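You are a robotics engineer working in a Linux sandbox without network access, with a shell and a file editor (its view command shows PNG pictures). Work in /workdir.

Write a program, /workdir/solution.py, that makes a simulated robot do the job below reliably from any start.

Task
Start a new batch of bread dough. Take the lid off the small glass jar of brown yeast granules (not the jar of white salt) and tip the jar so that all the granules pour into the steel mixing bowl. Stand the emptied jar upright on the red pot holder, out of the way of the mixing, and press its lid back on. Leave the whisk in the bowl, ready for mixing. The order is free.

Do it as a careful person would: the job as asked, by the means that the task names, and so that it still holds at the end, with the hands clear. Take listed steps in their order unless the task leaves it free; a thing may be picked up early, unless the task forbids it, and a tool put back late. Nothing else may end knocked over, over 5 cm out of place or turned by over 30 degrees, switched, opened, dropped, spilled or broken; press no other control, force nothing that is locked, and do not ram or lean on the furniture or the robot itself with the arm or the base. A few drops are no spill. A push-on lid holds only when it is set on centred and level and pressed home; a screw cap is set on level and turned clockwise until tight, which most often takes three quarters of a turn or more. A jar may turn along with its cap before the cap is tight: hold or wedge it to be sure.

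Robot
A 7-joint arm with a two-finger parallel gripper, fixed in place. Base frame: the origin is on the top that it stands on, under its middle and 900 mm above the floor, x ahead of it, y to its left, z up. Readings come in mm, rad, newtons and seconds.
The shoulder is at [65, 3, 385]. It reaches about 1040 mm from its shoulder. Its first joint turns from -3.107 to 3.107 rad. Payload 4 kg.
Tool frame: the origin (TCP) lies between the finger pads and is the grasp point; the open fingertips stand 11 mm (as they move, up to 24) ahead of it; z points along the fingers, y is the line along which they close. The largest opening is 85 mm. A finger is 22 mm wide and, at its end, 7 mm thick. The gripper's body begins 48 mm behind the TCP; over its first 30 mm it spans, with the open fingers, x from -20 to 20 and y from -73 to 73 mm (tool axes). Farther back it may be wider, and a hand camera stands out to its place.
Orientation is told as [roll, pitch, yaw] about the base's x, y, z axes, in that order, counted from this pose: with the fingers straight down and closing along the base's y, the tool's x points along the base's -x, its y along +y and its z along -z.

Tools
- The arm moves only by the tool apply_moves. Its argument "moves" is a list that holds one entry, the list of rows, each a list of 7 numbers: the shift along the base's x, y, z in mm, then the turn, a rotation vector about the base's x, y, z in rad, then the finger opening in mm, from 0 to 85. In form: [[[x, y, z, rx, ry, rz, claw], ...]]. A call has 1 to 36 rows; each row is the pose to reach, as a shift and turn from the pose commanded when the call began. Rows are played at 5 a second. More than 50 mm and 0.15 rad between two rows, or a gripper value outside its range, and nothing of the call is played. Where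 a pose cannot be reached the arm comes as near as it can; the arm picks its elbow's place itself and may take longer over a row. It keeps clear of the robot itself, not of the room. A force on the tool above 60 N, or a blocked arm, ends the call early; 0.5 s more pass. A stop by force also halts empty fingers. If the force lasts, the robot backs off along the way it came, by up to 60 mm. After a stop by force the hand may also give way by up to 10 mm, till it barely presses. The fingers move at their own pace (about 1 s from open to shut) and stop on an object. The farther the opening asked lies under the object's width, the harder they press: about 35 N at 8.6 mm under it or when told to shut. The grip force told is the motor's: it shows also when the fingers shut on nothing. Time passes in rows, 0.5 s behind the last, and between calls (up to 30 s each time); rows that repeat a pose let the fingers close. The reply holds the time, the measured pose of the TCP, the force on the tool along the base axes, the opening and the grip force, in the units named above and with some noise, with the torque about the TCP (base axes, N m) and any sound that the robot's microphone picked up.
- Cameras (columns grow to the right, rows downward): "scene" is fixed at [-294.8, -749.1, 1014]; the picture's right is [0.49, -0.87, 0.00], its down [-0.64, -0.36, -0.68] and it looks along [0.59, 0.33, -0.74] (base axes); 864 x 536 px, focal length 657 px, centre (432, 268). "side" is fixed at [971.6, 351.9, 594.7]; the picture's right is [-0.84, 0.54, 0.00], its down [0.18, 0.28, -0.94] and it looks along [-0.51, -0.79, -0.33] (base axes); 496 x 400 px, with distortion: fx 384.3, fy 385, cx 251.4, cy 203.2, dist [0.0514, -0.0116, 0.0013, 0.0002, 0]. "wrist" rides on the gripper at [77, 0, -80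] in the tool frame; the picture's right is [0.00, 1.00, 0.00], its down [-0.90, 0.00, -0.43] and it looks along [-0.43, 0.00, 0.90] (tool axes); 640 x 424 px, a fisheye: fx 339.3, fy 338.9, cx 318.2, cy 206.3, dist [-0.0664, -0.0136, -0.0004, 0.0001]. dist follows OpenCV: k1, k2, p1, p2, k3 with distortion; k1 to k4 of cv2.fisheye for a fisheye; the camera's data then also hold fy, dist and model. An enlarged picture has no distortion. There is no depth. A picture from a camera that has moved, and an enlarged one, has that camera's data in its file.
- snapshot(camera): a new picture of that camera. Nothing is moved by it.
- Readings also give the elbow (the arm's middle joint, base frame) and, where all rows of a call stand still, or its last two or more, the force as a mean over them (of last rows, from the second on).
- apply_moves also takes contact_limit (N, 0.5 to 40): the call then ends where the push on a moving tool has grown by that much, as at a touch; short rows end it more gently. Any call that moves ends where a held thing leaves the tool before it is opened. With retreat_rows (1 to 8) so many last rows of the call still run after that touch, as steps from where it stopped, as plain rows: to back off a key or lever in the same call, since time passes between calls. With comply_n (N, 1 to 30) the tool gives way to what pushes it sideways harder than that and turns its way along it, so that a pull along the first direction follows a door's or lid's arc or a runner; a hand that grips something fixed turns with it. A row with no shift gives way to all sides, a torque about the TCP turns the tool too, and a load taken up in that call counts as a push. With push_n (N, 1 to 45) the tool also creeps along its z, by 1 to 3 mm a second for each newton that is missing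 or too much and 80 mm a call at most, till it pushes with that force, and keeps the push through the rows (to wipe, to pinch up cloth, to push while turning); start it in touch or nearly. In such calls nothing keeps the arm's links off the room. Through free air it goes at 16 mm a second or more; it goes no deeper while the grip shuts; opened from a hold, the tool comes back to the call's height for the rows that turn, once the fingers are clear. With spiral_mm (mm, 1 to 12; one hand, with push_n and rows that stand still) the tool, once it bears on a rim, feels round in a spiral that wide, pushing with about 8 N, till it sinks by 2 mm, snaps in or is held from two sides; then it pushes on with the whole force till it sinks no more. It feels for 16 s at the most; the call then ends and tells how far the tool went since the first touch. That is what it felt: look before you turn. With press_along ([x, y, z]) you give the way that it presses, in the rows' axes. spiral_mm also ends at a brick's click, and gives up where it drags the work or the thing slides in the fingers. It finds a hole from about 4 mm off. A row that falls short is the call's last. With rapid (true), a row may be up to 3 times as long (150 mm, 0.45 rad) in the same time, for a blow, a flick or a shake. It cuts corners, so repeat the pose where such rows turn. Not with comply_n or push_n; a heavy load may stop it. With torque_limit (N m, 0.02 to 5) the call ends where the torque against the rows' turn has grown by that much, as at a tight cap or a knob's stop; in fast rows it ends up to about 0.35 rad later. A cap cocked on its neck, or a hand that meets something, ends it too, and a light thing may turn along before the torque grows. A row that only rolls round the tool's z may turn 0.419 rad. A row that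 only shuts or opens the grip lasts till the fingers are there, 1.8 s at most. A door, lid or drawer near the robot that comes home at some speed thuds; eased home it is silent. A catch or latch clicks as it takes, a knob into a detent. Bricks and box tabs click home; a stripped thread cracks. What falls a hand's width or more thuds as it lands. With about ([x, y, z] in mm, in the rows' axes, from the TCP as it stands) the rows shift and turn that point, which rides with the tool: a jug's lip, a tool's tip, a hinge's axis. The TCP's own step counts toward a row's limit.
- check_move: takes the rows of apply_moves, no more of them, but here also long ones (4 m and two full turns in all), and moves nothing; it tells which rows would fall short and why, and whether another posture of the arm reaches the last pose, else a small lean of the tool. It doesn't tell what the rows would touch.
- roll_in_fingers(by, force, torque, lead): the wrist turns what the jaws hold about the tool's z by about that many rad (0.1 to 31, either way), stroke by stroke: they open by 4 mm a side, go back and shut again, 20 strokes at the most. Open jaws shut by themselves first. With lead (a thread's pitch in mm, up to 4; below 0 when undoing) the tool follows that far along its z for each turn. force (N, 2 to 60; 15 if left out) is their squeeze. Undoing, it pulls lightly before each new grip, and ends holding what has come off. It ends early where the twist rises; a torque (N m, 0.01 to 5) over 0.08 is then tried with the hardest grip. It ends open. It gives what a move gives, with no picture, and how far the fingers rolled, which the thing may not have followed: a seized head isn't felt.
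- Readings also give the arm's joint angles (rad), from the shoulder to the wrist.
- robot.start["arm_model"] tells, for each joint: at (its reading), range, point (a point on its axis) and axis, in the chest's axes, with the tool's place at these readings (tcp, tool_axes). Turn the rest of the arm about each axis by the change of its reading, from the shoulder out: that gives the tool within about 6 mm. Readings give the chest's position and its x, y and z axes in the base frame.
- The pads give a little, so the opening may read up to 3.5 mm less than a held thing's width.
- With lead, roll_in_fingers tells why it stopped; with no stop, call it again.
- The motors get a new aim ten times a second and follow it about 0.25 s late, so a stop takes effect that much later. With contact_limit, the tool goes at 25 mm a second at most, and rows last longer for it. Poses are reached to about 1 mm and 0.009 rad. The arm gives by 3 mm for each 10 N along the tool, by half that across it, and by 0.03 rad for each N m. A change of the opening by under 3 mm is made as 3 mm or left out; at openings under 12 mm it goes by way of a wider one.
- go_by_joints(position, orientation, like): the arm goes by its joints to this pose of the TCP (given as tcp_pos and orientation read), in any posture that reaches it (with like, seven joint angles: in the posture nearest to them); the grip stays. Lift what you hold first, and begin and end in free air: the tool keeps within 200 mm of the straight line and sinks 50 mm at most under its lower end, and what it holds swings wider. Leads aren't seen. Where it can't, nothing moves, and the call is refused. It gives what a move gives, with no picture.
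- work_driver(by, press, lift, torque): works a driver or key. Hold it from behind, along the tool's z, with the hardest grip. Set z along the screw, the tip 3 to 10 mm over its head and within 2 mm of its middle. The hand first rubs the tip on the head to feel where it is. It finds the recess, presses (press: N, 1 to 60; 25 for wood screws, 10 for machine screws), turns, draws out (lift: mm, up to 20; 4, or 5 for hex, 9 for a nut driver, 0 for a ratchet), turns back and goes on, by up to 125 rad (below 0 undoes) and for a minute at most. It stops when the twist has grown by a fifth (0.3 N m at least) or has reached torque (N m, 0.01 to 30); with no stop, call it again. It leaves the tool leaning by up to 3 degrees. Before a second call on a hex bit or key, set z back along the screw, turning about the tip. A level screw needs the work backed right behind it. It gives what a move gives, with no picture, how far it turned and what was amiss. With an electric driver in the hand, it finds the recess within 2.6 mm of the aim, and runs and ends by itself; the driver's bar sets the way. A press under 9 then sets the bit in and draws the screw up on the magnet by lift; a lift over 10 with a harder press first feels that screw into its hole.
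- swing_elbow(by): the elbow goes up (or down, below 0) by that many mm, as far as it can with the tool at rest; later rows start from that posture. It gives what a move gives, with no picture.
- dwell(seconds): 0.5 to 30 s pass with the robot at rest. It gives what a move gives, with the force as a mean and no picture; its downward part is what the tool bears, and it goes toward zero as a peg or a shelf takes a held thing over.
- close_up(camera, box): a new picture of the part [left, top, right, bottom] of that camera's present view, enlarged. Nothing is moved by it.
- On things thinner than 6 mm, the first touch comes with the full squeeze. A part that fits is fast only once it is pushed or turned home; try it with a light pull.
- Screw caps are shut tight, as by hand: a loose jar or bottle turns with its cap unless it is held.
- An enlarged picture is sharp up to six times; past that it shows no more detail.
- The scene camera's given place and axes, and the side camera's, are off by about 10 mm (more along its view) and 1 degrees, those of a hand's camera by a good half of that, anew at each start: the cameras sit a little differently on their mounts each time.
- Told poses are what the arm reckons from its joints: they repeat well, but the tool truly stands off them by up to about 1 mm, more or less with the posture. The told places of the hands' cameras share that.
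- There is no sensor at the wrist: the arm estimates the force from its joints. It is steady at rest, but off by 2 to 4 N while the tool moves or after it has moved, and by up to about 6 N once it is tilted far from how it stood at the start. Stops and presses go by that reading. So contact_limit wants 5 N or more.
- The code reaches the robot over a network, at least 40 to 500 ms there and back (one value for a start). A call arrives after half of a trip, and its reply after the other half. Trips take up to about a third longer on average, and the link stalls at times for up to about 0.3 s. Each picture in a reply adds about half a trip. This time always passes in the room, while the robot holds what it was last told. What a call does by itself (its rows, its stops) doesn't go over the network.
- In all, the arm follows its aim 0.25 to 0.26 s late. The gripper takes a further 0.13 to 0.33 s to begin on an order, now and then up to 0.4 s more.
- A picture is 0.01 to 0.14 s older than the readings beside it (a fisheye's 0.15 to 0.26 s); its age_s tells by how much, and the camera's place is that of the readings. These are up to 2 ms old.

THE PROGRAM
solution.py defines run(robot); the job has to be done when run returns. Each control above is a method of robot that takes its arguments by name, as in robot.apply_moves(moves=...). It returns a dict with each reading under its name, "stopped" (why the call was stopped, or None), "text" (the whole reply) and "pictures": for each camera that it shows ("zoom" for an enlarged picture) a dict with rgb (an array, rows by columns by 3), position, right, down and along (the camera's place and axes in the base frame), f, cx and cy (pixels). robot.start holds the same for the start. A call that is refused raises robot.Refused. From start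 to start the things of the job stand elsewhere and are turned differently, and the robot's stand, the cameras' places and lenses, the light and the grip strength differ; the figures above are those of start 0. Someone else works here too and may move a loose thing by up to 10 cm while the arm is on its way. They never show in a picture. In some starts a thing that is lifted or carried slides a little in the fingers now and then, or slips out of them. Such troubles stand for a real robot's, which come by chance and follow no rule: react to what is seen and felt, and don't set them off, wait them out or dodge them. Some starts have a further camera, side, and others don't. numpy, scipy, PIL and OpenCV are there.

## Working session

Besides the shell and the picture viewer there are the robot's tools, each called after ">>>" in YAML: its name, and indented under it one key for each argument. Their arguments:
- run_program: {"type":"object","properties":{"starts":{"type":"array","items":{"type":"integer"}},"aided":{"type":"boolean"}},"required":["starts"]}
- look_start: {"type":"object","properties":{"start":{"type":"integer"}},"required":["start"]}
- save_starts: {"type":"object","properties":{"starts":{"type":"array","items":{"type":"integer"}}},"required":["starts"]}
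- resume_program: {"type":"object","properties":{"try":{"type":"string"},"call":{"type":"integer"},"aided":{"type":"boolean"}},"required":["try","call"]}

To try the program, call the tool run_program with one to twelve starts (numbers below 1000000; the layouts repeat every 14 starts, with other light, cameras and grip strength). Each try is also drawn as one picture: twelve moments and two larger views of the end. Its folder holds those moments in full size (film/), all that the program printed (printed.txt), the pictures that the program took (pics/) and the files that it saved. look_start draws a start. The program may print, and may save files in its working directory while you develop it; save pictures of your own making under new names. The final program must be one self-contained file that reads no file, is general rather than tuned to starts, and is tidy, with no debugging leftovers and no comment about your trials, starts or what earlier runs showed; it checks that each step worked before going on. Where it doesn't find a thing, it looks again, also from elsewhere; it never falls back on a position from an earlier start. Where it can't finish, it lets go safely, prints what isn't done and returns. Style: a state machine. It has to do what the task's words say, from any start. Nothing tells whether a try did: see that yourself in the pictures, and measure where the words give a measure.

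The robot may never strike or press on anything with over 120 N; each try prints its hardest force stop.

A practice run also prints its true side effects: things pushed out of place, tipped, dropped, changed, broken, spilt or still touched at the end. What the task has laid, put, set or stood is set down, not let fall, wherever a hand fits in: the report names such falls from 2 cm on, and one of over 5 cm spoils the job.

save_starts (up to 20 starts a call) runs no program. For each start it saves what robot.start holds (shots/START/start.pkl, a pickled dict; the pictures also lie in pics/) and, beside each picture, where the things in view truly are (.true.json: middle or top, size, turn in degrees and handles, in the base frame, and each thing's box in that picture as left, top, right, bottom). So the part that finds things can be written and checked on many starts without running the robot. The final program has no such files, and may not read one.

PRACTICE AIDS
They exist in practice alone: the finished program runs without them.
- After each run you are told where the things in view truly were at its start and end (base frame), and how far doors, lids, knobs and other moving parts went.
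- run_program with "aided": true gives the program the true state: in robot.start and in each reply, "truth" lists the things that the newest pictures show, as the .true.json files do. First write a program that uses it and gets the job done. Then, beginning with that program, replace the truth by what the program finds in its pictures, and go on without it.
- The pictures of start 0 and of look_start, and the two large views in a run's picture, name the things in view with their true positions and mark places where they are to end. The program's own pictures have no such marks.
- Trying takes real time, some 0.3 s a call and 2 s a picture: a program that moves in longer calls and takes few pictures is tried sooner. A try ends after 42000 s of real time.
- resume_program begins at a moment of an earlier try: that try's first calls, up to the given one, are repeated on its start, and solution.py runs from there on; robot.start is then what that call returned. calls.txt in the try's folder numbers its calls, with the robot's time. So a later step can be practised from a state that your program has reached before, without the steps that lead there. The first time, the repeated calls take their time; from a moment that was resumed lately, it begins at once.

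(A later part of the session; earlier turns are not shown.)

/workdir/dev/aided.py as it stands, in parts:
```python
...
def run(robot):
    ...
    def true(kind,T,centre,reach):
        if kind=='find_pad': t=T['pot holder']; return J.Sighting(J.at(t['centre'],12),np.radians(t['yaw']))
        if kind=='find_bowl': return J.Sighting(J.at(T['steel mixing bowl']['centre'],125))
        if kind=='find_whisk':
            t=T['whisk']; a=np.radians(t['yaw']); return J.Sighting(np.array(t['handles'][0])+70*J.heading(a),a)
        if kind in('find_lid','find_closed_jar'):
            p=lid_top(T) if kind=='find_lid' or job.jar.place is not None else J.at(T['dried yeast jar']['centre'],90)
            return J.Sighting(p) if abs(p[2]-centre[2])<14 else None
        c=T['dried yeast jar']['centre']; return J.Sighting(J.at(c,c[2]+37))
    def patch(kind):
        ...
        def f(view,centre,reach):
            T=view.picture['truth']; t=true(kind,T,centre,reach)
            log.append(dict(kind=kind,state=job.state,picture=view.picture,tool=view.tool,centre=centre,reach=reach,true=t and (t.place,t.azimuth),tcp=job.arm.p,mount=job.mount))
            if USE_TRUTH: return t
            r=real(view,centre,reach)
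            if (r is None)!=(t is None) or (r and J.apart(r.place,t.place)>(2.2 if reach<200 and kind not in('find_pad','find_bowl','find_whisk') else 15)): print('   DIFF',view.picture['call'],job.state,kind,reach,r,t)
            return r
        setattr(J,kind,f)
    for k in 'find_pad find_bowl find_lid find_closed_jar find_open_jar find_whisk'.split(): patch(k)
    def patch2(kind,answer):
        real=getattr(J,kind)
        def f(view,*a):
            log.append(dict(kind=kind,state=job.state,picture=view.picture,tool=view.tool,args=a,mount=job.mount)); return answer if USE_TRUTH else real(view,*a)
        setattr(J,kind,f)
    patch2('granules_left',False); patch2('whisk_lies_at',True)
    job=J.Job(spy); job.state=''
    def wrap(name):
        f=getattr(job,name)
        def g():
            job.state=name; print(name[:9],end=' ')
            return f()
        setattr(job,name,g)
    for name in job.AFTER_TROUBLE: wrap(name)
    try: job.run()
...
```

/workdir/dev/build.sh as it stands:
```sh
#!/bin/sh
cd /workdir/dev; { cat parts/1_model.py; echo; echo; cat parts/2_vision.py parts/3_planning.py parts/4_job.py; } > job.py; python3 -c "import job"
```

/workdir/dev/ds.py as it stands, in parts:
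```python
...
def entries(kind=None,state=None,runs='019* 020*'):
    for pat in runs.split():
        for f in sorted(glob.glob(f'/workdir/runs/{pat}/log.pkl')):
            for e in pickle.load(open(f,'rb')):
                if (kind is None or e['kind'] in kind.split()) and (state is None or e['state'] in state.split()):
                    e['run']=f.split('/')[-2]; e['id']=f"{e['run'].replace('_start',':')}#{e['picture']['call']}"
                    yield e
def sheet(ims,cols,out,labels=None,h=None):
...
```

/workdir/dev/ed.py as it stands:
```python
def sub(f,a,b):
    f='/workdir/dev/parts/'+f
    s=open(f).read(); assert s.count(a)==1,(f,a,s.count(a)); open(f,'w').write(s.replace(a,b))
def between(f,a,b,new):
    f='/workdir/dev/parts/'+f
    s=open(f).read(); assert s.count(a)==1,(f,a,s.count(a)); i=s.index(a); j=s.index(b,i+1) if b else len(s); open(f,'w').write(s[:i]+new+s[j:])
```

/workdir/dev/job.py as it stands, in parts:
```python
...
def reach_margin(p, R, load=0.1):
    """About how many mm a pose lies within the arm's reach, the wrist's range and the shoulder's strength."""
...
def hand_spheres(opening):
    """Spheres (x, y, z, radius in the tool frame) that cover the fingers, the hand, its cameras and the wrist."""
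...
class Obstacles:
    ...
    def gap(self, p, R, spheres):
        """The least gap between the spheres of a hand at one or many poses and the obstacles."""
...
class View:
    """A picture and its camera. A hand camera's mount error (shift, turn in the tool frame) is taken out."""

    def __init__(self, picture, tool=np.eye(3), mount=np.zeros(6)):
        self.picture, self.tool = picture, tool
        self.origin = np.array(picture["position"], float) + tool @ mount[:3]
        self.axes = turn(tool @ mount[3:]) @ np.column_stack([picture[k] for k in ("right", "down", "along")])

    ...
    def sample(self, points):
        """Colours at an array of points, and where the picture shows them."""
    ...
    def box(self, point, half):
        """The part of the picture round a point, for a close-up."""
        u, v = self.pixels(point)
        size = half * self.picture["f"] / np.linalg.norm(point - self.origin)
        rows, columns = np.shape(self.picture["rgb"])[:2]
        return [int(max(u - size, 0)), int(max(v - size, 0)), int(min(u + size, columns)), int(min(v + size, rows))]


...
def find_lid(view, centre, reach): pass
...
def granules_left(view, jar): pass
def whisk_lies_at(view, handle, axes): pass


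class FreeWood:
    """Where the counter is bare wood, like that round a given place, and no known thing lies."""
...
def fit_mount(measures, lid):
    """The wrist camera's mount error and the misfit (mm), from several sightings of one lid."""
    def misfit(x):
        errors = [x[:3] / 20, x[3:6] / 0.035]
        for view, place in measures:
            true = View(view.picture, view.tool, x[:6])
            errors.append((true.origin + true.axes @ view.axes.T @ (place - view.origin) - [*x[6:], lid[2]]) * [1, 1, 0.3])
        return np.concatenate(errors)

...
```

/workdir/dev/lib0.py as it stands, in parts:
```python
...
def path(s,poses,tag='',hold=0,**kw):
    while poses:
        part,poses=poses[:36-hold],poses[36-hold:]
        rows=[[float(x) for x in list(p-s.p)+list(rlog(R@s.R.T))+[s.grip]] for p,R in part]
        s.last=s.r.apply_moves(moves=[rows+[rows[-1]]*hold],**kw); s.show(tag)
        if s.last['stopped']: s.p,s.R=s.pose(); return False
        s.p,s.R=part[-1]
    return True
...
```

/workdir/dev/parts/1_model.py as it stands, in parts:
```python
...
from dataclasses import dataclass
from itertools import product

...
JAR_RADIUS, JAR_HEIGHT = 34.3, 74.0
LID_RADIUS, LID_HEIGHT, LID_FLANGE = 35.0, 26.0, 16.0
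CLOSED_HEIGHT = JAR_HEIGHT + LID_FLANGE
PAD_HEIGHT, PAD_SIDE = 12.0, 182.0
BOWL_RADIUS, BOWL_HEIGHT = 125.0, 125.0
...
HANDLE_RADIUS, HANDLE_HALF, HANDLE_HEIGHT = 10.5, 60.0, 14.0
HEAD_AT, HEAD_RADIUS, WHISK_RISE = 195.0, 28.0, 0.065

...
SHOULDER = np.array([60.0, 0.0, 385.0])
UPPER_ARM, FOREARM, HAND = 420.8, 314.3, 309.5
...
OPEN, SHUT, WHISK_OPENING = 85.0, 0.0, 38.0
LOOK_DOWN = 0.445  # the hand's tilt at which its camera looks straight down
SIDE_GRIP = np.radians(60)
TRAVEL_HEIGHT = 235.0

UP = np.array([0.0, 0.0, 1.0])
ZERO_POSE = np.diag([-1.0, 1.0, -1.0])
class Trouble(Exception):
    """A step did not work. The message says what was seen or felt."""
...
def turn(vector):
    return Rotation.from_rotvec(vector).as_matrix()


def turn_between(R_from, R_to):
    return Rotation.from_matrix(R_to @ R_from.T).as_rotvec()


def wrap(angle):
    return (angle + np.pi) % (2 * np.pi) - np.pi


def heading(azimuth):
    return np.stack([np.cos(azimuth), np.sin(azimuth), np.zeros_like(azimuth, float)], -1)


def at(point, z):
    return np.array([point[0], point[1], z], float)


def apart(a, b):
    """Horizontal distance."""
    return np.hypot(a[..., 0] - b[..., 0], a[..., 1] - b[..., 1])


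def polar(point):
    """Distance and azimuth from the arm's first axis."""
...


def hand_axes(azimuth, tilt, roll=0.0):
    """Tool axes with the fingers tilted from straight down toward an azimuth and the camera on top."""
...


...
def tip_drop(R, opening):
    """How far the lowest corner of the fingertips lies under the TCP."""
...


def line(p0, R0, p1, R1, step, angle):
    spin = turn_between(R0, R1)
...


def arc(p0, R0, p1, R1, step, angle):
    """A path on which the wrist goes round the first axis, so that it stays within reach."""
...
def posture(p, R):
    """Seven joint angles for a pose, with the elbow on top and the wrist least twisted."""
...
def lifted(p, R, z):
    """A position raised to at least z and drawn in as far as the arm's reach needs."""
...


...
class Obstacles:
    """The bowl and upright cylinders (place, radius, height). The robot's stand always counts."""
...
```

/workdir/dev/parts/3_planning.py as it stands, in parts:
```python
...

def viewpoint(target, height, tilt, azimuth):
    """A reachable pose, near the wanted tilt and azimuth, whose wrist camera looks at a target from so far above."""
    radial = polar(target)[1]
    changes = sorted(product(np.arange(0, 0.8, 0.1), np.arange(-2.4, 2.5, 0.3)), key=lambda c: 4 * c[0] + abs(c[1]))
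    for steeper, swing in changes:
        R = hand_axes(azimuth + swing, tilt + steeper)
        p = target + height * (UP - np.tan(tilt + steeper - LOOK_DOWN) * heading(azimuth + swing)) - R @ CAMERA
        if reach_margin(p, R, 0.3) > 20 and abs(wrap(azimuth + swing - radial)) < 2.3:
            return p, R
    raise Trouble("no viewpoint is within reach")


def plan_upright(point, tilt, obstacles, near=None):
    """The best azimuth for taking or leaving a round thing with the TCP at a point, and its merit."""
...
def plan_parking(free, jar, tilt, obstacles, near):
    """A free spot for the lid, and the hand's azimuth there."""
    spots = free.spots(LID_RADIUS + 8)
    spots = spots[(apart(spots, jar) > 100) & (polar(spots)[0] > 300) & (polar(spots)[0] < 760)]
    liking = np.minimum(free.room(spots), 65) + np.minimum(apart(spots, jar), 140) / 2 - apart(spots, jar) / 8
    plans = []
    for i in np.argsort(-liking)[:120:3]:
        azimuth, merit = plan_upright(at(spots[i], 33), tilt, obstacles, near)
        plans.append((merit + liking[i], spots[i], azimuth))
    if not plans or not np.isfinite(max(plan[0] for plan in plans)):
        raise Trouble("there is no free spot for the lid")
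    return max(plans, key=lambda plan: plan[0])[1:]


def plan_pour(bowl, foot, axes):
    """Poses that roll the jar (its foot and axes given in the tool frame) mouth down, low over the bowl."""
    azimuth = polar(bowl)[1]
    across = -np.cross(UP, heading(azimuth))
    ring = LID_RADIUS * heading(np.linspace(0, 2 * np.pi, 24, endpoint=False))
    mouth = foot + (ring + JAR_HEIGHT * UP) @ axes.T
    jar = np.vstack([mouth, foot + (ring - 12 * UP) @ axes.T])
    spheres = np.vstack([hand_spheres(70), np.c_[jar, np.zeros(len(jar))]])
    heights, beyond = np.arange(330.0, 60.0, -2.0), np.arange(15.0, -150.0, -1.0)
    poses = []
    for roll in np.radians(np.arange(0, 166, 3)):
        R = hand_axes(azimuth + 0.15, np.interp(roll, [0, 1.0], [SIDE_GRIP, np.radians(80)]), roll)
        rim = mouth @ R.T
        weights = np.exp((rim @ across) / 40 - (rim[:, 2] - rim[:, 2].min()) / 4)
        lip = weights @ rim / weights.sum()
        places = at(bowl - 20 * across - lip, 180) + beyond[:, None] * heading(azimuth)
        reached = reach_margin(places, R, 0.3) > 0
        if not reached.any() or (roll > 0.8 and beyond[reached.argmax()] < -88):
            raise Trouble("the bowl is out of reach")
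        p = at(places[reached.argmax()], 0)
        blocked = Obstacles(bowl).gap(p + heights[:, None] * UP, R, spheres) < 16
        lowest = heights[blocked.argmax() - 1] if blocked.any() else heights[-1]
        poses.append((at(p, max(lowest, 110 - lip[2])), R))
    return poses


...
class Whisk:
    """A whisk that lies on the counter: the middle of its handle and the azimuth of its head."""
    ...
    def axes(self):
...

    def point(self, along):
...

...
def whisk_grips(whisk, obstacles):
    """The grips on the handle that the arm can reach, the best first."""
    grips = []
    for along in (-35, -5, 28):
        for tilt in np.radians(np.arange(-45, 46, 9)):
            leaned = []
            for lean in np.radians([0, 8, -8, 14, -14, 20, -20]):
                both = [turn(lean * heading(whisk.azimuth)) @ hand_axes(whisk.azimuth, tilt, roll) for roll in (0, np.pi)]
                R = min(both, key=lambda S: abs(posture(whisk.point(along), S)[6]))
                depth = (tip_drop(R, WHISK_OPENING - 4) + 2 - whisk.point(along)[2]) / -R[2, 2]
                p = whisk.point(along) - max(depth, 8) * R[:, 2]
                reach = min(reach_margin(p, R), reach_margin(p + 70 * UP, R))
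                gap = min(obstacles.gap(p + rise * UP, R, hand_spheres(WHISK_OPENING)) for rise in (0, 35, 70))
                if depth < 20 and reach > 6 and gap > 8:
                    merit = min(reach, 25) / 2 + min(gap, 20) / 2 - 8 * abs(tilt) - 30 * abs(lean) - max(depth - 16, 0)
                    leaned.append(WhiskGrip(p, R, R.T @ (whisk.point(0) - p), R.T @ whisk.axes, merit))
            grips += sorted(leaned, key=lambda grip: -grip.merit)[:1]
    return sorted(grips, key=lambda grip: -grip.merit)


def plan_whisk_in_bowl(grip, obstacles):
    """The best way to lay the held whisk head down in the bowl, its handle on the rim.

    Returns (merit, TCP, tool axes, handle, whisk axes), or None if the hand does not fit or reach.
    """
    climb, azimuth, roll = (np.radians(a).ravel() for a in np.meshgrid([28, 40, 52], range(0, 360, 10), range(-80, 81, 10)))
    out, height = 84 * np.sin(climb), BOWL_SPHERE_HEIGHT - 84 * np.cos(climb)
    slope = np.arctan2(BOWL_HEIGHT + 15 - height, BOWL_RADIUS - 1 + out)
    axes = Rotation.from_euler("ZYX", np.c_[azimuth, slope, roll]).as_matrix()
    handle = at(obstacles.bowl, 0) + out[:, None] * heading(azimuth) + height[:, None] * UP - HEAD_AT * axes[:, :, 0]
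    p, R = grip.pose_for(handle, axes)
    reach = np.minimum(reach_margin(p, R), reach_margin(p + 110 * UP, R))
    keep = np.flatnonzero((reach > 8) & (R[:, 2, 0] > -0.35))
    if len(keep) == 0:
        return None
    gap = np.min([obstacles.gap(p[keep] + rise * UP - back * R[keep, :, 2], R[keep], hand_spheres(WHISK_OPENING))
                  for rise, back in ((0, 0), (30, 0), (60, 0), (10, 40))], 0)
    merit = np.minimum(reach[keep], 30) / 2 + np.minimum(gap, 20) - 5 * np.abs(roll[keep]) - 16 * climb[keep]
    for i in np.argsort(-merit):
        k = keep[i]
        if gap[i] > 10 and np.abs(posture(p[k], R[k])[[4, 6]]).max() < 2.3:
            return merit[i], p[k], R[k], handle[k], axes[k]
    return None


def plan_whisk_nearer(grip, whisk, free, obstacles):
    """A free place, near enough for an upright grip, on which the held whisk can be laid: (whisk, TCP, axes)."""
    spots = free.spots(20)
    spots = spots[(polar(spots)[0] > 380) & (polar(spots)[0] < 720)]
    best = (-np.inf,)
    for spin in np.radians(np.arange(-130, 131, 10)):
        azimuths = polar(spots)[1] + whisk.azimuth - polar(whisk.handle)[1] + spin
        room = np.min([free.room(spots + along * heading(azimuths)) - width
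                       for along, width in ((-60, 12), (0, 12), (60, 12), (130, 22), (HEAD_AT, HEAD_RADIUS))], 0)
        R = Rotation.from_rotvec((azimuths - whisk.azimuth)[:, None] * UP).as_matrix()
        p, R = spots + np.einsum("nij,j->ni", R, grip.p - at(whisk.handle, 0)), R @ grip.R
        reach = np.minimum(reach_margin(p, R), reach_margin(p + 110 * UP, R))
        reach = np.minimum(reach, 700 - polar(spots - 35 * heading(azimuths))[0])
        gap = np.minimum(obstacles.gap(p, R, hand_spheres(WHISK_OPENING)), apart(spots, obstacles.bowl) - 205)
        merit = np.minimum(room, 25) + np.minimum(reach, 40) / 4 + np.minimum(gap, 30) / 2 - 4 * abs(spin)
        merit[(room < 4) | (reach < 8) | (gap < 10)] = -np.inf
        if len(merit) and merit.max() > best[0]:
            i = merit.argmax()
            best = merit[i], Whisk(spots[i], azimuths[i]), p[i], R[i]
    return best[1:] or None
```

```bash
cd /workdir/dev; cp -r parts parts_v1; cat > parts/4_job.py <<'E'


# ---------------------------------------------------------------- the arm

@dataclass(eq=False)
class Thing:
    name: str
    find: object  # find(view, centre, reach) gives a Sighting or None
    top: float  # the height at which it is seen
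    distance: float  # of the camera for a close look
    width: float = 0.0  # between the fingers
    place: np.ndarray = None
    azimuth: float = 0.0


class Arm:
    """Moves in absolute poses, and what the hand feels and hears."""

    def __init__(self, robot):
        self.robot, self.reply = robot, robot.start
        self.grip = OPEN
        self.held = self.taken_at = None
        self.sounds = ""

    @property
    def p(self):
        return np.array(self.reply["tcp_pos"], float)

    @property
    def R(self):
        return Rotation.from_euler("xyz", self.reply["orientation"]).as_matrix() @ ZERO_POSE

    @property
    def azimuth(self):
        return np.arctan2(self.R[0, 1], -self.R[1, 1])

    def note(self, reply):
        self.reply = reply
        self.sounds += " ".join(part for part in reply["text"].splitlines() if part.startswith("heard"))
        if self.held and (reply["opening"] < self.held.width - 9 or "left the tool" in (reply["stopped"] or "")):
            lost, self.held = self.held, None
            lost.place = self.p
            raise Trouble(f"the {lost.name} has left the fingers")

    def play(self, poses, hold=0, may_touch=False, **options):
        """Follows poses. A stop is trouble unless a touch is expected."""
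        for first in range(0, len(poses), 22):
            rows = [[*(p - self.p), *turn_between(self.R, R), self.grip] for p, R in poses[first:first + 22]]
            rows += rows[-1:] * (hold if first + 22 >= len(poses) else 0)
            self.note(self.robot.apply_moves(moves=[np.array(rows).tolist()], **options))
            if self.reply["stopped"] and may_touch:
                return
            if self.reply["stopped"]:
                raise Trouble(f"the arm was stopped: {self.reply['stopped']}")

    def straight(self, p, R=None, step=35.0, **options):
        self.play(line(self.p, self.R, p, self.R if R is None else R, step, 0.11), **options)

    def lower(self, p, R, limit):
        """Goes slowly to a pose, but no further than a touch. Returns how far above the pose it ends."""
        self.straight(p, R, step=4.0, hold=1, may_touch=True, contact_limit=limit)
        return self.p[2] - p[2]

    def rise(self, z=TRAVEL_HEIGHT):
        if self.p[2] < z - 5:
            self.straight(lifted(self.p, self.R, min(z, self.p[2] + 70)), step=20.0)
        if self.p[2] < z - 5:
            self.straight(lifted(self.p, self.R, z))

    def go(self, p, R, over=TRAVEL_HEIGHT, by_joints=False):
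        """Goes to a pose in free air: directly if that is a short hop, else over all that is on the counter."""
        if by_joints or apart(p, self.p) > 150 or min(p[2], self.p[2]) < over - 85:
            self.rise(over)
            top = lifted(p, R, over)
            if self.held or not self.jump(top, R):
                self.play(arc(self.p, self.R, top, R, 30.0, 0.1))
        self.play(arc(self.p, self.R, p, R, 30.0, 0.1), hold=2)
        if np.linalg.norm(p - self.p) > 15:
            raise Trouble("the arm fell short of its aim")

    def jump(self, p, R):
        """Goes by the joints, which also brings the elbow back on top. Returns whether that was allowed."""
        orientation = Rotation.from_matrix(R @ ZERO_POSE.T).as_euler("xyz").tolist()
        try:
            self.note(self.robot.go_by_joints(position=p.tolist(), orientation=orientation, like=posture(p, R).tolist()))
        except self.robot.Refused:
            return False
        return True

    def fingers(self, opening):
        self.grip, self.held = opening, None
        self.play([(self.p, self.R)], hold=2)

    def take(self, thing):
        self.fingers(SHUT)
        if abs(self.reply["opening"] - thing.width) > 5:
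            raise Trouble(f"the fingers shut to {self.reply['opening']:.0f} mm, not to {thing.width:.0f}")
        self.held, self.taken_at = thing, (self.p, self.R)

    def let_go(self):
        """Opens, and draws the fingers clear without brushing what they held."""
        self.fingers(OPEN if self.reply["opening"] > 30 else WHISK_OPENING)
        self.straight(self.p + 45 * UP - 20 * self.R[:, 2], step=12.0)

    def put_back(self):
        p, R = self.taken_at
        if apart(p, self.p) > 10:
            self.go(lifted(p, R, p[2] + 70), R)
        self.straight(p + 18 * UP, R, step=25.0)
        self.lower(p - 4 * UP, R, 6)
        self.let_go()


# ---------------------------------------------------------------- the job

class Job:
    TRIES = 5
    # After trouble in a state: where to go on if the hand is empty, and where if the state is given up.
    # With its thing still in the hand, a state is simply tried again.
    AFTER_TROUBLE = {
        "survey": ("survey", "finish"),
        "calibrate": ("calibrate", "open_jar"),
        "open_jar": ("inspect_jar", "pick_whisk"),
        "park_lid": ("inspect_jar", "pick_whisk"),
        "inspect_jar": ("inspect_jar", "pick_whisk"),
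        "grip_jar": ("grip_jar", "pick_whisk"),
        "pour": ("grip_jar", "pick_whisk"),
        "stand_jar": ("check_jar", "pick_whisk"),
        "check_jar": ("check_jar", "pick_whisk"),
        "fetch_lid": ("fetch_lid", "pick_whisk"),
        "set_lid": ("inspect_lid", "pick_whisk"),
        "inspect_lid": ("inspect_lid", "pick_whisk"),
        "press_lid": ("inspect_lid", "pick_whisk"),
        "pick_whisk": ("pick_whisk", "finish"),
        "lay_whisk_nearer": ("pick_whisk", "finish"),
        "place_whisk": ("check_whisk", "finish"),
        "check_whisk": ("pick_whisk", "finish"),
    }
    GOALS = {
        "poured": "the yeast is not all in the bowl",
        "stood": "the jar does not stand on the pot holder",
        "closed": "the lid is not pressed back on",
        "whisk": "the whisk is not in the bowl",
    }
    # Length (mm) and added tilt of the quick lift that frees the lid, for one try after another.
    FLICKS = ((100, 0.0), (112, 0.12), (92, -0.1), (125, 0.2))

    def __init__(self, robot):
        self.robot, self.arm = robot, Arm(robot)
        self.state = "survey"
        self.mount = np.zeros(6)
        self.azimuth = 0.0  # in which the work lies
        self.closed_jar = Thing("yeast jar", find_closed_jar, CLOSED_HEIGHT, 200)
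        self.jar = Thing("open jar", find_open_jar, JAR_HEIGHT, 210, 2 * JAR_RADIUS)
        self.lid = Thing("lid", find_lid, LID_HEIGHT, 240, 2 * LID_RADIUS)
        self.bowl = Thing("bowl", find_bowl, BOWL_HEIGHT, 290)
        self.pad = Thing("pot holder", find_pad, PAD_HEIGHT, 360)
        self.whisk = Thing("whisk", find_whisk, HANDLE_HEIGHT + 4, 330, 2 * HANDLE_RADIUS)
        self.free = self.jar_in_hand = self.lid_in_hand = self.whisk_grip = self.whisk_goal = None
        self.flicks = cycle(self.FLICKS)
        self.done = set()
        self.visits, self.failures = Counter(), Counter()

    def run(self):
        while self.state != "finish":
            self.visits[self.state] += 1
            try:
                if self.visits[self.state] > 2 * self.TRIES:
                    raise Trouble("it does not get any further")
                self.state = getattr(self, self.state)()
            except (Trouble, self.robot.Refused) as trouble:
                print(f"{self.state}: {trouble}")
                self.state = self.recover()
        self.get_clear(put_back=True, height=330)
        undone = [text for goal, text in self.GOALS.items() if goal not in self.done]
        print("Not done: " + "; ".join(undone) + "." if undone else "The job is done.")

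    def recover(self):
        self.failures[self.state] += 1
        again, instead = self.AFTER_TROUBLE[self.state]
        give_up = self.failures[self.state] >= self.TRIES
        self.get_clear(put_back=give_up or self.state == "open_jar")
        if self.arm.held:
            return "finish" if give_up else self.state
        return instead if give_up else again

    def get_clear(self, put_back, height=TRAVEL_HEIGHT):
        """Brings the hand up into free air, and open unless it is to keep what it holds."""
        arm = self.arm
        for _ in range(2):
            try:
                if arm.held and put_back:
                    arm.put_back()
                elif not arm.held and arm.grip == SHUT:
                    arm.let_go()
                arm.rise(height)
                if not arm.held and arm.grip != OPEN:
                    arm.fingers(OPEN)
                return
            except (Trouble, self.robot.Refused) as trouble:
                print(f"on the way back: {trouble}")

    # ------------------------------------------------------------ looking

    def scene_view(self):
        return View(self.robot.snapshot(camera="scene")["pictures"]["scene"])

    def wrist_view(self):
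        hand = self.arm.p, self.arm.R, self.arm.reply["opening"]
        return View(self.robot.snapshot(camera="wrist")["pictures"]["wrist"], hand, self.mount)

    def enlarged(self, view, point, half=55):
        return View(self.robot.close_up(camera="wrist", box=view.box(point, half))["pictures"]["zoom"], view.hand, self.mount)

    def look(self, target, distance, tilt=LOOK_DOWN, azimuth=None, swing=0.0, ahead=0.0):
        """A wrist picture of a target, which shows so far ahead of the middle, clear of what is held."""
        p, R = viewpoint(target, distance, tilt, swing + (polar(target)[1] if azimuth is None else azimuth))
        self.arm.go(p - ahead * np.cross(UP, R[:, 1]), R)
        return self.wrist_view()

    def overview(self, tilt=LOOK_DOWN, offset=0.0):
        return self.look(at(SHOULDER + 660 * heading(self.azimuth + offset), 0), 600, tilt)

    def wide_views(self, tilt=LOOK_DOWN):
        yield self.overview(tilt)
        yield self.scene_view()
        for offset in (-0.45, 0.45, -1.1, 1.1):
            yield self.overview(tilt, offset)

    def seen_at(self, thing):
        """The point of a thing that its finder tells."""
        on_pad = thing is not self.pad and self.on_pad(thing.place, 0)
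        return at(thing.place, thing.top + (PAD_HEIGHT if on_pad else 0.0))

    def on_pad(self, place, margin):
        if self.pad.place is None:
            return False
        return np.abs((place - self.pad.place) @ turn(self.pad.azimuth * UP))[:2].max() < PAD_SIDE / 2 - margin

    def spot(self, thing, view, centre=None, reach=130.0):
        """Looks for a thing in a view, round a centre or anywhere, and notes where it is."""
        if centre is None:
            centre, reach = at(SHOULDER + 450 * heading(self.azimuth), thing.top), 750.0
        found = thing.find(view, centre, reach)
        if found:
            thing.place, thing.azimuth = found.place, found.azimuth
        return found is not None

    def locate(self, thing, tilt=LOOK_DOWN, azimuth=None, ahead=0.0):
        """Finds a thing from close by: where it last was, else by way of wide views. Returns the close view."""
        wide = self.wide_views(tilt)
        misses = 0
        for _ in range(12):
            if thing.place is not None and misses < 2:
                aim = self.seen_at(thing)
                view = self.look(aim, thing.distance + 70 * misses, tilt, azimuth, 0.5 * misses, ahead)
                if not self.spot(thing, view, aim):
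                    misses += 1
                elif apart(thing.place, aim) < 0.08 * thing.distance and aim[2] == self.seen_at(thing)[2]:
                    return view
            elif any(self.spot(thing, view) for view in wide):
                misses = 0
            else:
                break
        raise Trouble(f"the {thing.name} is not to be seen")

    def last_look(self, thing, tolerance, must_show=True):
        """Just before the hand comes down: is the thing still where it was seen?"""
        aim, azimuth = self.seen_at(thing), thing.azimuth
        if self.failures[self.state] > 2:
            return
        if not self.spot(thing, self.wrist_view(), aim):
            if must_show:
                raise Trouble(f"the {thing.name} is not under the hand")
        elif apart(thing.place, aim) > tolerance or (thing is self.whisk and abs(wrap(thing.azimuth - azimuth)) > 0.12):
            raise Trouble(f"the {thing.name} is {apart(thing.place, aim):.0f} mm from where it was seen")
        thing.place, thing.azimuth = aim, azimuth

    def obstacles(self, *things):
        posts = []
        for thing in things:
            if thing is self.whisk and thing.place is not None:
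                posts += self.lying_whisk().posts()
            elif thing.place is not None:
                posts.append((thing.place, LID_RADIUS + 2, self.seen_at(thing)[2] + (LID_FLANGE if thing is self.jar else 0)))
        return Obstacles(self.bowl.place, tuple(posts))

    def lying_whisk(self):
        return Whisk(self.whisk.place - WHISK_MIDDLE * heading(self.whisk.azimuth), self.whisk.azimuth)

    def map_free_wood(self, view, *things):
        posts = self.obstacles(*things).posts + ((self.bowl.place, BOWL_RADIUS, 0), (self.pad.place, PAD_SIDE / 2, 0))
        self.free = FreeWood(view, self.closed_jar.place, posts)

    # ------------------------------------------------------------ states: getting to know the scene

    def survey(self):
        scene = self.scene_view()
        for thing in (self.bowl, self.pad):
            if self.spot(thing, scene):
                self.azimuth = polar(thing.place)[1]
                break
        missing = [self.closed_jar, self.bowl, self.pad, self.whisk]
        for view in self.wide_views():
            missing = [thing for thing in missing if not self.spot(thing, view)]
            if all(thing is self.whisk for thing in missing):
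                self.azimuth = polar(self.closed_jar.place)[1]
                self.map_free_wood(view, self.closed_jar, self.whisk)
                return "calibrate"
        raise Trouble("not to be seen: " + ", ".join(thing.name for thing in missing))

    def calibrate(self):
        """A slanting look shows what the jar holds. Its lid, seen in several ways, shows how the camera really sits."""
        self.locate(self.closed_jar, SIDE_GRIP)
        lid = self.seen_at(self.closed_jar)
        measures = []
        for distance, tilt, swing in ((200, 0.75, 0), (200, LOOK_DOWN, -1.2), (380, LOOK_DOWN, 0), (200, LOOK_DOWN, 1.2)):
            aim = lid + distance * np.tan(tilt - LOOK_DOWN) * heading(self.azimuth)
            view = self.enlarged(self.look(aim, distance, tilt, swing=swing), lid)
            found = find_lid(view, lid, 18.0)
            if not found:
                raise Trouble("the lid is no longer where it was")
            measures.append((view, found.place))
        mount, misfit = fit_mount(measures, lid)
        if misfit > 2.0:
            raise Trouble(f"the views of the lid disagree by {misfit:.1f} mm")
        self.mount = mount
        return "open_jar"

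    # ------------------------------------------------------------ states: opening and pouring

    def open_jar(self):
        """The jar is too light to stay down in a slow pull, so the lid is lifted quickly."""
        arm = self.arm
        self.locate(self.closed_jar)
        lid = self.seen_at(self.closed_jar)
        length, lean = next(self.flicks)
        tilt = np.clip((polar(lid)[0] - FLICK_RADIUS) / HAND, -0.1, 0.55) + lean
        azimuth, _ = plan_upright(lid, tilt, self.obstacles())
        R = hand_axes(azimuth, tilt)
        p = lid - 7 * UP - 12 * R[:, 2]
        arm.go(p + 70 * UP, R, by_joints=True)
        arm.straight(p + 26 * UP, R, hold=2)
        self.last_look(self.closed_jar, 4.0)
        if arm.lower(p, R, 8) > 4:
            raise Trouble("the fingers met something above the lid's edge")
        arm.take(self.lid)
        self.jar.place = lid
        arm.straight(arm.p + length * UP, step=150.0, hold=2, rapid=True)
        if "pop" not in arm.sounds:
            raise Trouble("the lid has not come off")
        return "park_lid"

    def park_lid(self):
        arm = self.arm
        tilt = np.arcsin(arm.taken_at[1][2, 0])
        if self.failures["park_lid"]:
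            self.map_free_wood(self.overview(), self.jar, self.whisk)
        spot, azimuth = plan_parking(self.free, self.jar.place, tilt, self.obstacles(self.jar, self.whisk), arm.azimuth)
        R = hand_axes(azimuth, tilt)
        p = at(spot, LID_HEIGHT - 7) - 12 * R[:, 2]
        arm.go(at(p, 190), R)
        arm.straight(p + 18 * UP, R, step=25.0)
        if arm.lower(p - 5 * UP, R, 6) > 18:
            raise Trouble("something lies where the lid was to go")
        arm.let_go()
        self.lid.place = spot
        return "grip_jar"

    def inspect_jar(self):
        """After trouble with the lid: is it on the jar or off it?"""
        top = self.seen_at(self.closed_jar)
        view = self.look(top, 260)
        if self.spot(self.closed_jar, view, top) or not self.spot(self.jar, view, top - LID_FLANGE * UP):
            return "open_jar"
        self.spot(self.lid, view, at(top, LID_HEIGHT), 200.0)
        return "grip_jar"

    def grip_jar(self):
        arm = self.arm
        self.locate(self.jar)
        foot = self.seen_at(self.jar) - JAR_HEIGHT * UP
        azimuth, _ = plan_upright(foot + 40 * UP, SIDE_GRIP, self.obstacles(self.lid, self.whisk))
        R = hand_axes(azimuth, SIDE_GRIP)
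        p = foot + 39 * UP - 2 * R[:, 2]
        arm.go(p + 125 * UP - 25 * heading(azimuth), R, by_joints=True)
        arm.straight(p + 58 * UP - 20 * heading(azimuth), R, hold=2)
        self.last_look(self.jar, 6.0)
        if arm.lower(p, R, 8) > 5:
            raise Trouble("the fingers met something above the jar's side")
        arm.take(self.jar)
        self.jar_in_hand = R.T @ (foot - arm.p), R.T
        self.done.discard("stood")
        return "stand_jar" if "poured" in self.done else "pour"

    def pour(self):
        arm = self.arm
        self.locate(self.bowl, SIDE_GRIP)
        poses = plan_pour(self.bowl.place, *self.jar_in_hand)
        start, upright = poses[0]
        arm.go(at(self.bowl.place - 100 * heading(polar(start)[1]), 205), upright)
        self.last_look(self.bowl, 15.0, must_show=False)
        arm.straight(at(start, max(start[2], 200)), upright, step=25.0)
        arm.straight(start, upright, step=15.0)
        try:
            arm.play(poses[1:], hold=6)
        finally:
            if arm.held:
                reached = np.argmin([np.linalg.norm(turn_between(arm.R, R)) for _, R in poses])
                arm.play(poses[reached::-2] + poses[:1])
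        self.done.add("poured")
        return "stand_jar"

    # ------------------------------------------------------------ states: putting the jar away

    def stand_jar(self):
        arm = self.arm
        self.locate(self.pad, azimuth=plan_upright(at(self.pad.place, 52), SIDE_GRIP, self.obstacles())[0], ahead=60.0)
        spot, azimuth = plan_standing(self.pad.place, self.obstacles(self.lid), arm.azimuth)
        R = hand_axes(azimuth, SIDE_GRIP)
        p = spot - R @ self.jar_in_hand[0]
        arm.go(at(p, 175), R)
        arm.straight(p + 45 * UP, R, step=25.0, hold=2)
        self.last_look(self.pad, 25.0, must_show=False)
        if arm.lower(p - 16 * UP, R, 6) > 50:
            raise Trouble("something lies on the pot holder")
        arm.let_go()
        self.jar.place = spot
        return "check_jar"

    def check_jar(self):
        view = self.locate(self.jar)
        self.spot(self.pad, view, self.seen_at(self.pad))
        rim = self.seen_at(self.jar)
        if not self.on_pad(rim, JAR_RADIUS):
            print("The jar stands beside the pot holder or on its edge.")
            return "grip_jar"
        self.done.add("stood")
        if granules_left(self.enlarged(view, rim), rim):
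            print("There are still granules in the jar.")
            self.done.discard("poured")
            if self.visits["pour"] < 3:
                return "grip_jar"
        return "fetch_lid"

    def fetch_lid(self):
        arm = self.arm
        self.locate(self.lid)
        top = self.seen_at(self.lid)
        azimuth, _ = plan_upright(top + 8 * UP, LOOK_DOWN, self.obstacles(self.jar, self.whisk))
        R = hand_axes(azimuth, LOOK_DOWN)
        p = top + (tip_drop(R, 2 * LID_RADIUS) - LID_FLANGE + 2.5) * UP - heading(azimuth)
        arm.go(at(p, 160), R)
        arm.straight(p + 22 * UP, R, step=25.0, hold=2)
        self.last_look(self.lid, 4.0)
        if arm.lower(p, R, 8) > 4:
            raise Trouble("the fingers met something above the lid's edge")
        arm.take(self.lid)
        self.lid_in_hand = R.T @ (top - arm.p)
        return "set_lid"

    def set_lid(self):
        arm = self.arm
        azimuth, _ = plan_upright(at(self.jar.place, 110), LOOK_DOWN, self.obstacles(), arm.azimuth)
        view = self.locate(self.jar, azimuth=azimuth, ahead=55.0)
        rim = self.seen_at(self.jar)
        self.spot(self.jar, self.enlarged(view, rim), rim, 8.0)
        found = find_lid(view, arm.p + arm.R @ self.lid_in_hand, 12.0)
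        if not found:
            arm.put_back()
            raise Trouble("the lid has shifted in the fingers")
        R = hand_axes(azimuth, LOOK_DOWN)
        p = self.seen_at(self.jar) + LID_FLANGE * UP - R @ arm.R.T @ (found.place - arm.p)
        arm.go(p + 50 * UP, R)
        arm.straight(p + 18 * UP, R, step=12.0, hold=2)
        arm.sounds = ""
        if arm.lower(p - 3 * UP, R, 8) > 9:
            raise Trouble("the lid rests on the jar's rim")
        arm.let_go()
        return "inspect_lid"

    def inspect_lid(self):
        """Is the lid in the jar's mouth?"""
        top = self.seen_at(self.jar) + LID_FLANGE * UP
        found = find_lid(self.look(top, 200), top, 130.0)
        if not found:
            return "fetch_lid"
        self.lid.place = found.place
        return "press_lid"

    def press_lid(self):
        arm = self.arm
        azimuth, _ = plan_upright(at(self.lid.place, 125), LOOK_DOWN, self.obstacles(), arm.azimuth)
        R = hand_axes(azimuth, LOOK_DOWN)
        p = at(self.lid.place, self.seen_at(self.jar)[2] + LID_FLANGE + tip_drop(R, SHUT))
        arm.go(p + 35 * UP, R)
        arm.fingers(SHUT)
        arm.straight(p + 10 * UP, R)
        arm.lower(p - 18 * UP, R, 28 if self.failures["press_lid"] == 0 else 40)
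        arm.straight(p + 40 * UP, R, step=15.0)
        arm.fingers(OPEN)
        if "snap" not in arm.sounds:
            raise Trouble("the lid has not snapped in")
        self.done.add("closed")
        return "pick_whisk"

    # ------------------------------------------------------------ states: the whisk

    def pick_whisk(self):
        arm = self.arm
        self.map_free_wood(self.overview(), self.jar, self.lid)
        self.locate(self.bowl)
        self.locate(self.whisk)
        whisk, obstacles = self.lying_whisk(), self.obstacles(self.jar)
        grips = whisk_grips(whisk, obstacles)
        plans = [(grip.merit + plan[0], grip) for grip in grips if (plan := plan_whisk_in_bowl(grip, obstacles))]
        if plans:
            grip, state = max(plans, key=lambda plan: plan[0])[1], "place_whisk"
        else:
            state = "lay_whisk_nearer"
            for grip in grips[:6]:
                self.whisk_goal = plan_whisk_nearer(grip, whisk, self.free, obstacles)
                if self.whisk_goal:
                    break
            else:
                raise Trouble("there is no way to take the whisk to the bowl")
        arm.go(lifted(grip.p, grip.R, 160), grip.R, by_joints=True)
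        arm.straight(grip.p + 70 * UP, grip.R, step=25.0)
        arm.straight(grip.p + 40 * UP, grip.R, step=15.0, hold=2)
        self.last_look(self.whisk, 6.0)
        arm.fingers(WHISK_OPENING)
        if arm.lower(grip.p, grip.R, 8) > 5:
            raise Trouble("the fingers met something above the whisk's handle")
        arm.take(self.whisk)
        self.whisk_grip = grip
        return state

    def lay_whisk_nearer(self):
        """A far bowl is reached only with an upright grip, which the arm manages only close by."""
        arm = self.arm
        whisk, p, R = self.whisk_goal
        arm.go(lifted(p, R, 160), R)
        arm.straight(p + 20 * UP, R, step=25.0)
        if arm.lower(p - 2 * UP, R, 6) > 20:
            raise Trouble("something lies where the whisk was to go")
        arm.let_go()
        arm.rise(165)
        arm.fingers(OPEN)
        self.whisk.place, self.whisk.azimuth = whisk.point(WHISK_MIDDLE), whisk.azimuth
        return "pick_whisk"

    def place_whisk(self):
        arm = self.arm
        plan = plan_whisk_in_bowl(self.whisk_grip, self.obstacles(self.jar))
        if not plan:
            arm.put_back()
            raise Trouble("the bowl cannot be reached with this grip")
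        _, p, R = plan
        arm.go(lifted(p, R, p[2] + 160), R, over=p[2] + 160)
        self.last_look(self.bowl, 15.0, must_show=False)
        arm.straight(p + 110 * UP, R, step=20.0)
        arm.straight(p + 30 * UP, R, step=15.0)
        if arm.lower(p, R, 7) > 20:
            raise Trouble("the whisk or the hand met something above the bowl")
        arm.fingers(WHISK_OPENING)
        arm.straight(arm.p + 10 * UP - 40 * R[:, 2], step=10.0)
        arm.rise(300)
        arm.fingers(OPEN)
        return "check_whisk"

    def check_whisk(self):
        if not whisk_in_bowl(self.locate(self.bowl), self.seen_at(self.bowl)):
            raise Trouble("the whisk is not seen in the bowl")
        self.done.add("whisk")
        return "finish"


def run(robot):
    Job(robot).run()
E
python3 - <<'E'
from ed import *
sub('1_model.py',"from itertools import product","from itertools import cycle, product")
sub('1_model.py',"HEAD_AT, HEAD_RADIUS, WHISK_RISE = 195.0, 28.0, 0.065","WHISK_MIDDLE, HEAD_AT, HEAD_RADIUS, WHISK_RISE = 70.0, 195.0, 28.0, 0.065  # from the middle of the handle")
sub('1_model.py',"TRAVEL_HEIGHT = 235.0","FLICK_RADIUS = 530.0  # of the wrist, at which the arm lifts most briskly\nTRAVEL_HEIGHT = 235.0")
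f='3_planning.py'
sub(f,"def plan_pour(",'''def plan_standing(pad, obstacles, near):
    """A spot for the jar, as near the pot holder's middle as the hand and the lid allow, and the hand's azimuth."""
    plans = []
    for offset, side in [(0, 0)] + list(product((12, 24, 44), np.arange(0, 6.2, np.pi / 4))):
        spot = at(pad + offset * heading(polar(pad)[1] + side), PAD_HEIGHT)
        if all(apart(spot, place) > radius + JAR_RADIUS + 4 for place, radius, _ in obstacles.posts):
            azimuth, merit = plan_upright(spot + 40 * UP, SIDE_GRIP, obstacles, near)
            plans.append((merit + plan_upright(spot + 98 * UP, LOOK_DOWN, obstacles)[1] - offset / 2, spot, azimuth))
    return best_of(plans, "the jar cannot be stood on the pot holder")


def plan_pour(''')
sub(f,'''    if not plans or not np.isfinite(max(plan[0] for plan in plans)):
        raise Trouble("there is no free spot for the lid")
    return max(plans, key=lambda plan: plan[0])[1:]
''','''    return best_of(plans, "there is no free spot for the lid")
''')
sub(f,"def viewpoint(",'''def best_of(plans, complaint):
    """The plan (merit, ...) with the highest merit, without that."""
    plans = [plan for plan in plans if np.isfinite(plan[0])]
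    if not plans:
        raise Trouble(complaint)
    return max(plans, key=lambda plan: plan[0])[1:]


def viewpoint(''')
sub(f,"return merit[i], p[k], R[k], handle[k], axes[k]","return merit[i], p[k], R[k]")
sub(f,"(merit, TCP, tool axes, handle, whisk axes)","(merit, TCP, tool axes)")
f='2_vision.py'
sub(f,"def whisk_lies_at(view, handle, axes): pass","def whisk_in_bowl(view, bowl): pass")
sub(f,'''    def __init__(self, picture, tool=np.eye(3), mount=np.zeros(6)):
        self.picture, self.tool = picture, tool
''','''    def __init__(self, picture, hand=None, mount=np.zeros(6)):
        self.picture, self.hand = picture, hand  # hand: TCP, tool axes and opening
        tool = hand[1] if hand else np.eye(3)
''')
sub(f,"View(view.picture, view.tool, x[:6])","View(view.picture, view.hand, x[:6])")
s=open('aided.py').read()
s=s.replace("tool=view.tool","hand=view.hand").replace("'whisk_lies_at'","'whisk_in_bowl'").replace("job=J.Job(spy); job.state=''","job=J.Job(spy)").replace("job.state=name; print","print")
s=s.replace("job.jar.place is not None else","'pop' in job.arm.sounds else")
open('aided.py','w').write(s)
E
sh build.sh; python3 - <<'E'
import sys; sys.path.insert(0,'/workdir/dev')
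from job import *
for a,t in((0.3,0.5),(-2,-0.1),(2.2,1.0)):
    R=hand_axes(a,t); print(np.arctan2(R[0,1],-R[1,1]),np.arcsin(R[2,0]), np.cross(UP,R[:,1]), heading(np.float64(a)))
E
```

```text
0.3 0.49999999999999994 [ 0.95533649  0.29552021 -0.        ] [0.95533649 0.29552021 0.        ]
-1.9999999999999998 -0.1 [-0.41614684 -0.90929743  0.        ] [-0.41614684 -0.90929743  0.        ]
2.2 1.0 [-0.58850112  0.8084964   0.        ] [-0.58850112  0.8084964   0.        ]
```

```bash
cd /workdir/dev; python3 - <<'E'
from ed import *
f='3_planning.py'
sub(f,"gap = min(obstacles.gap(p + rise * UP, R, hand_spheres(WHISK_OPENING)) for rise in (0, 35, 70))",
"""gap = min(obstacles.gap(p + rise * UP, R, hand_spheres(opening))
                          for rise, opening in ((0, WHISK_OPENING), (40, OPEN), (75, OPEN)))""")
E
sh build.sh; grep -l lay_whisk ../runs/020*/printed.txt; python3 - <<'E'
from ds import *
from job import *
import time
ims=[];lab=[]
for run in '98 99 100 103 104 105 107 108 111'.split():
    es=[e for e in entries('find_bowl','pick_whisk',runs=f'020_start{run}')]
    if not es: continue
    e=es[0]; T=e['picture']['truth']; v=View(e['picture'])
    bowl=at(T['steel mixing bowl']['centre'],125); jar=np.array(T['dried yeast jar']['centre']); pad=np.array(T['pot holder']['centre'])
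    t=T['whisk']; w=Whisk(np.array(t['handles'][0]),np.radians(t['yaw']))
    first=next(entries('find_closed_jar','survey',runs=f'020_start{run}'))['true'][0]
    ob=Obstacles(bowl,((jar,37,102),)); t0=time.time()
    grips=whisk_grips(w,ob); plans=[g for g in grips if plan_whisk_in_bowl(g,ob)]
    print(run,len(grips),len(plans),round(time.time()-t0,1))
    if plans: continue
    free=FreeWood(v,first,ob.posts+((bowl,125,0),(pad,91,0)))
    im,seen=v.sample(free.points); im=im.copy(); im[free.clear>0]*=[0.8,1.1,1.3]
    for g in grips[:6]:
        goal=plan_whisk_nearer(g,w,free,ob)
        if goal: break
    if goal:
        for s,r in ((-60,10),(0,10),(60,10),(130,18),(195,28)):
            c=((goal[0].point(s)-free.points[0,0])[:2]/4).astype(int); cv2.circle(im,tuple(map(int,c)),r//4,(0,255,0),1)
    ims.append(im); lab.append(run)
sheet(ims,3,'/tmp/v/a.png',lab,h=440)
E
```

```text
../runs/020_start104/printed.txt
../runs/020_start105/printed.txt
../runs/020_start108/printed.txt
../runs/020_start110/printed.txt
../runs/020_start98/printed.txt
98 11 0 0.1
99 11 5 0.2
100 11 3 0.2
103 8 5 0.2
104 8 0 0.1
105 8 0 0.1
107 18 8 0.2
108 11 1 0.1
111 18 5 0.2
```

View /tmp/v/a.png

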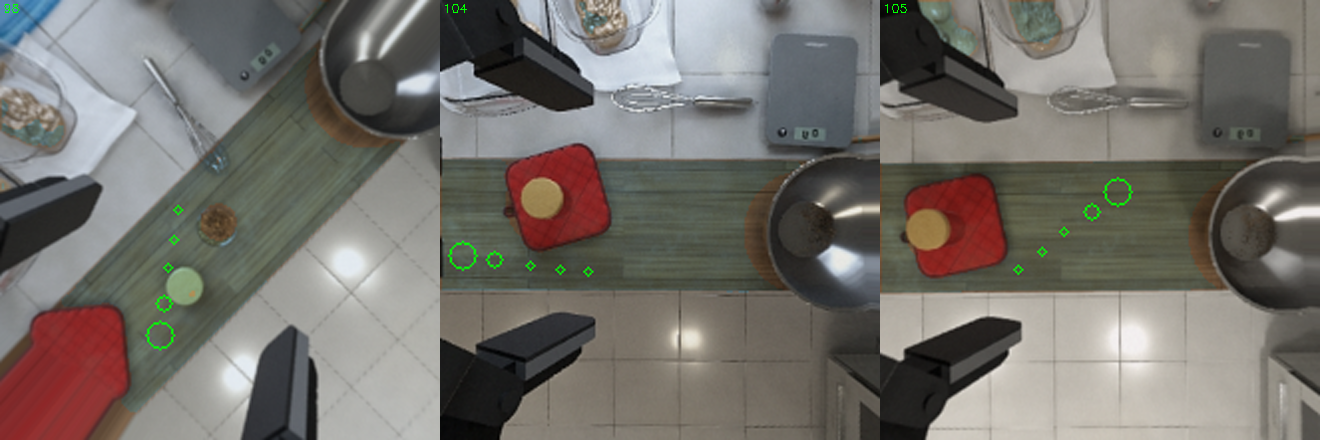

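```bash
cd /workdir/dev; python3 - <<'E'
from ed import *
f='3_planning.py'
between(f,"def plan_whisk_nearer(",None,'''def plan_whisk_nearer(grips, whisk, free, obstacles):
    """A grip, and a free place near enough for an upright grip to lay the whisk on: (grip, whisk, TCP, axes)."""
    spots = free.spots(25)
    spots = spots[(polar(spots)[0] > 380) & (polar(spots)[0] < 720)]
    plans = []
    for grip, spin in product(grips if len(spots) else [], np.radians(np.arange(-140, 141, 10))):
        azimuths = polar(spots)[1] + whisk.azimuth - polar(whisk.handle)[1] + spin
        room = np.min([free.room(spots + along * heading(azimuths)) - (14 if along < 110 else HEAD_RADIUS)
                       for along in range(-60, 200, 32)], 0)
        R = Rotation.from_rotvec((azimuths - whisk.azimuth)[:, None] * UP).as_matrix()
        p, R = spots + R @ (grip.p - at(whisk.handle, 0)), R @ grip.R
        reach = np.min([reach_margin(p, R), reach_margin(p + 110 * UP, R), 700 - polar(spots - 35 * heading(azimuths))[0]], 0)
        merit = np.minimum(room, 30) + np.minimum(reach, 40) / 4 - 4 * abs(spin) + grip.merit / 2
        merit[(room < 4) | (reach < 8) | (apart(spots, obstacles.bowl) < 215)] = -np.inf
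        for i in np.argsort(-merit)[:3]:
            gap = obstacles.gap(p[i], R[i], hand_spheres(OPEN))
            if gap > 10:
                plans.append((merit[i] + min(gap, 30) / 2, grip, Whisk(spots[i], azimuths[i]), p[i], R[i]))
    return best_of(plans, "there is no way to take the whisk to the bowl")
''')
sub('4_job.py','''        else:
            state = "lay_whisk_nearer"
            for grip in grips[:6]:
                self.whisk_goal = plan_whisk_nearer(grip, whisk, self.free, obstacles)
                if self.whisk_goal:
                    break
            else:
                raise Trouble("there is no way to take the whisk to the bowl")
''','''        else:
            grip, *self.whisk_goal = plan_whisk_nearer(grips[:10], whisk, self.free, obstacles)
            state = "lay_whisk_nearer"
''')
E
sh build.sh; python3 - <<'E'
from ds import *
from job import *
import time
ims=[];lab=[]
for run in '98 104 105 108 110'.split():
    es=[e for e in entries('find_bowl','pick_whisk',runs=f'020_start{run}')]
    if not es: continue
    e=es[0]; T=e['picture']['truth']; v=View(e['picture'])
    bowl=at(T['steel mixing bowl']['centre'],125); jar=np.array(T['dried yeast jar']['centre']); pad=np.array(T['pot holder']['centre'])
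    t=T['whisk']; w=Whisk(np.array(t['handles'][0]),np.radians(t['yaw']))
    first=next(entries('find_closed_jar','survey',runs=f'020_start{run}'))['true'][0]
    ob=Obstacles(bowl,((jar,37,102),)); t0=time.time()
    grips=whisk_grips(w,ob)
    free=FreeWood(v,first,ob.posts+((bowl,125,0),(pad,91,0)))
    im,seen=v.sample(free.points); im=im.copy(); im[free.clear>0]*=[0.8,1.1,1.3]
    g,*goal=plan_whisk_nearer(grips[:10],w,free,ob)
    g2=whisk_grips(goal[0],ob)
    print(run,round(time.time()-t0,1),goal[0],len(g2),len([g for g in g2 if plan_whisk_in_bowl(g,ob)]))
    for s,r in ((-60,10),(0,10),(60,10),(130,18),(195,28)):
        c=((goal[0].point(s)-free.points[0,0])[:2]/4).astype(int); cv2.circle(im,tuple(map(int,c)),r//4,(0,255,0),1)
    ims.append(im); lab.append(run)
sheet(ims,5,'/tmp/v/a.png',lab,h=330)
E
```

```text
98 0.4 Whisk(handle=array([ 332., -431.,    0.]), azimuth=np.float64(1.7317664833186677)) 17 0
104 0.4 Whisk(handle=array([670.,  64.,   0.]), azimuth=np.float64(5.6133044699275745)) 26 4
105 0.4 Whisk(handle=array([646.,  64.,   0.]), azimuth=np.float64(5.617552748920254)) 27 3
108 0.4 Whisk(handle=array([680.,  26.,   0.]), azimuth=np.float64(5.626459757304682)) 25 4
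110 0.4 Whisk(handle=array([608., -46.,   0.]), azimuth=np.float64(0.4548867153621785)) 28 4
```

View /tmp/v/a.png

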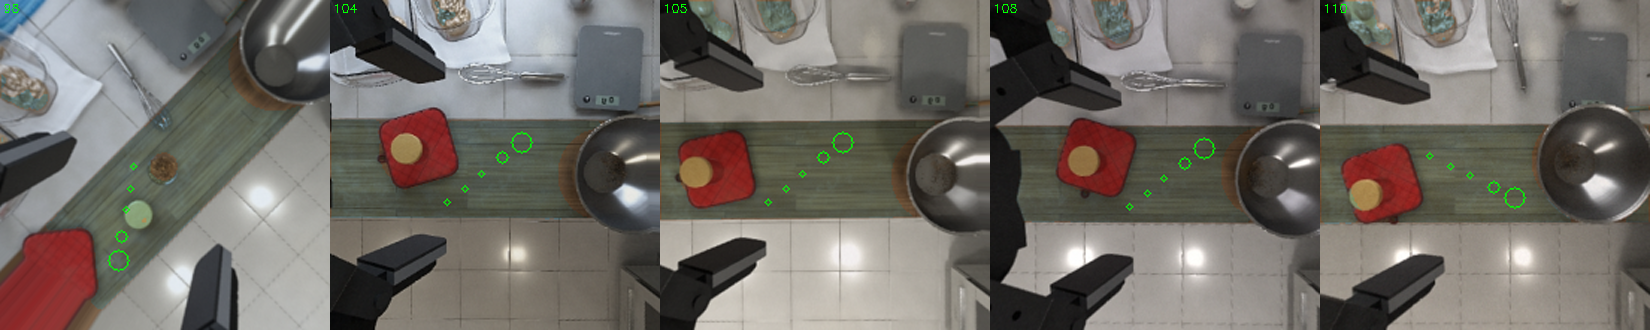

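```bash
cd /workdir; cp dev/aided.py solution.py
```

```text
(no output)
```

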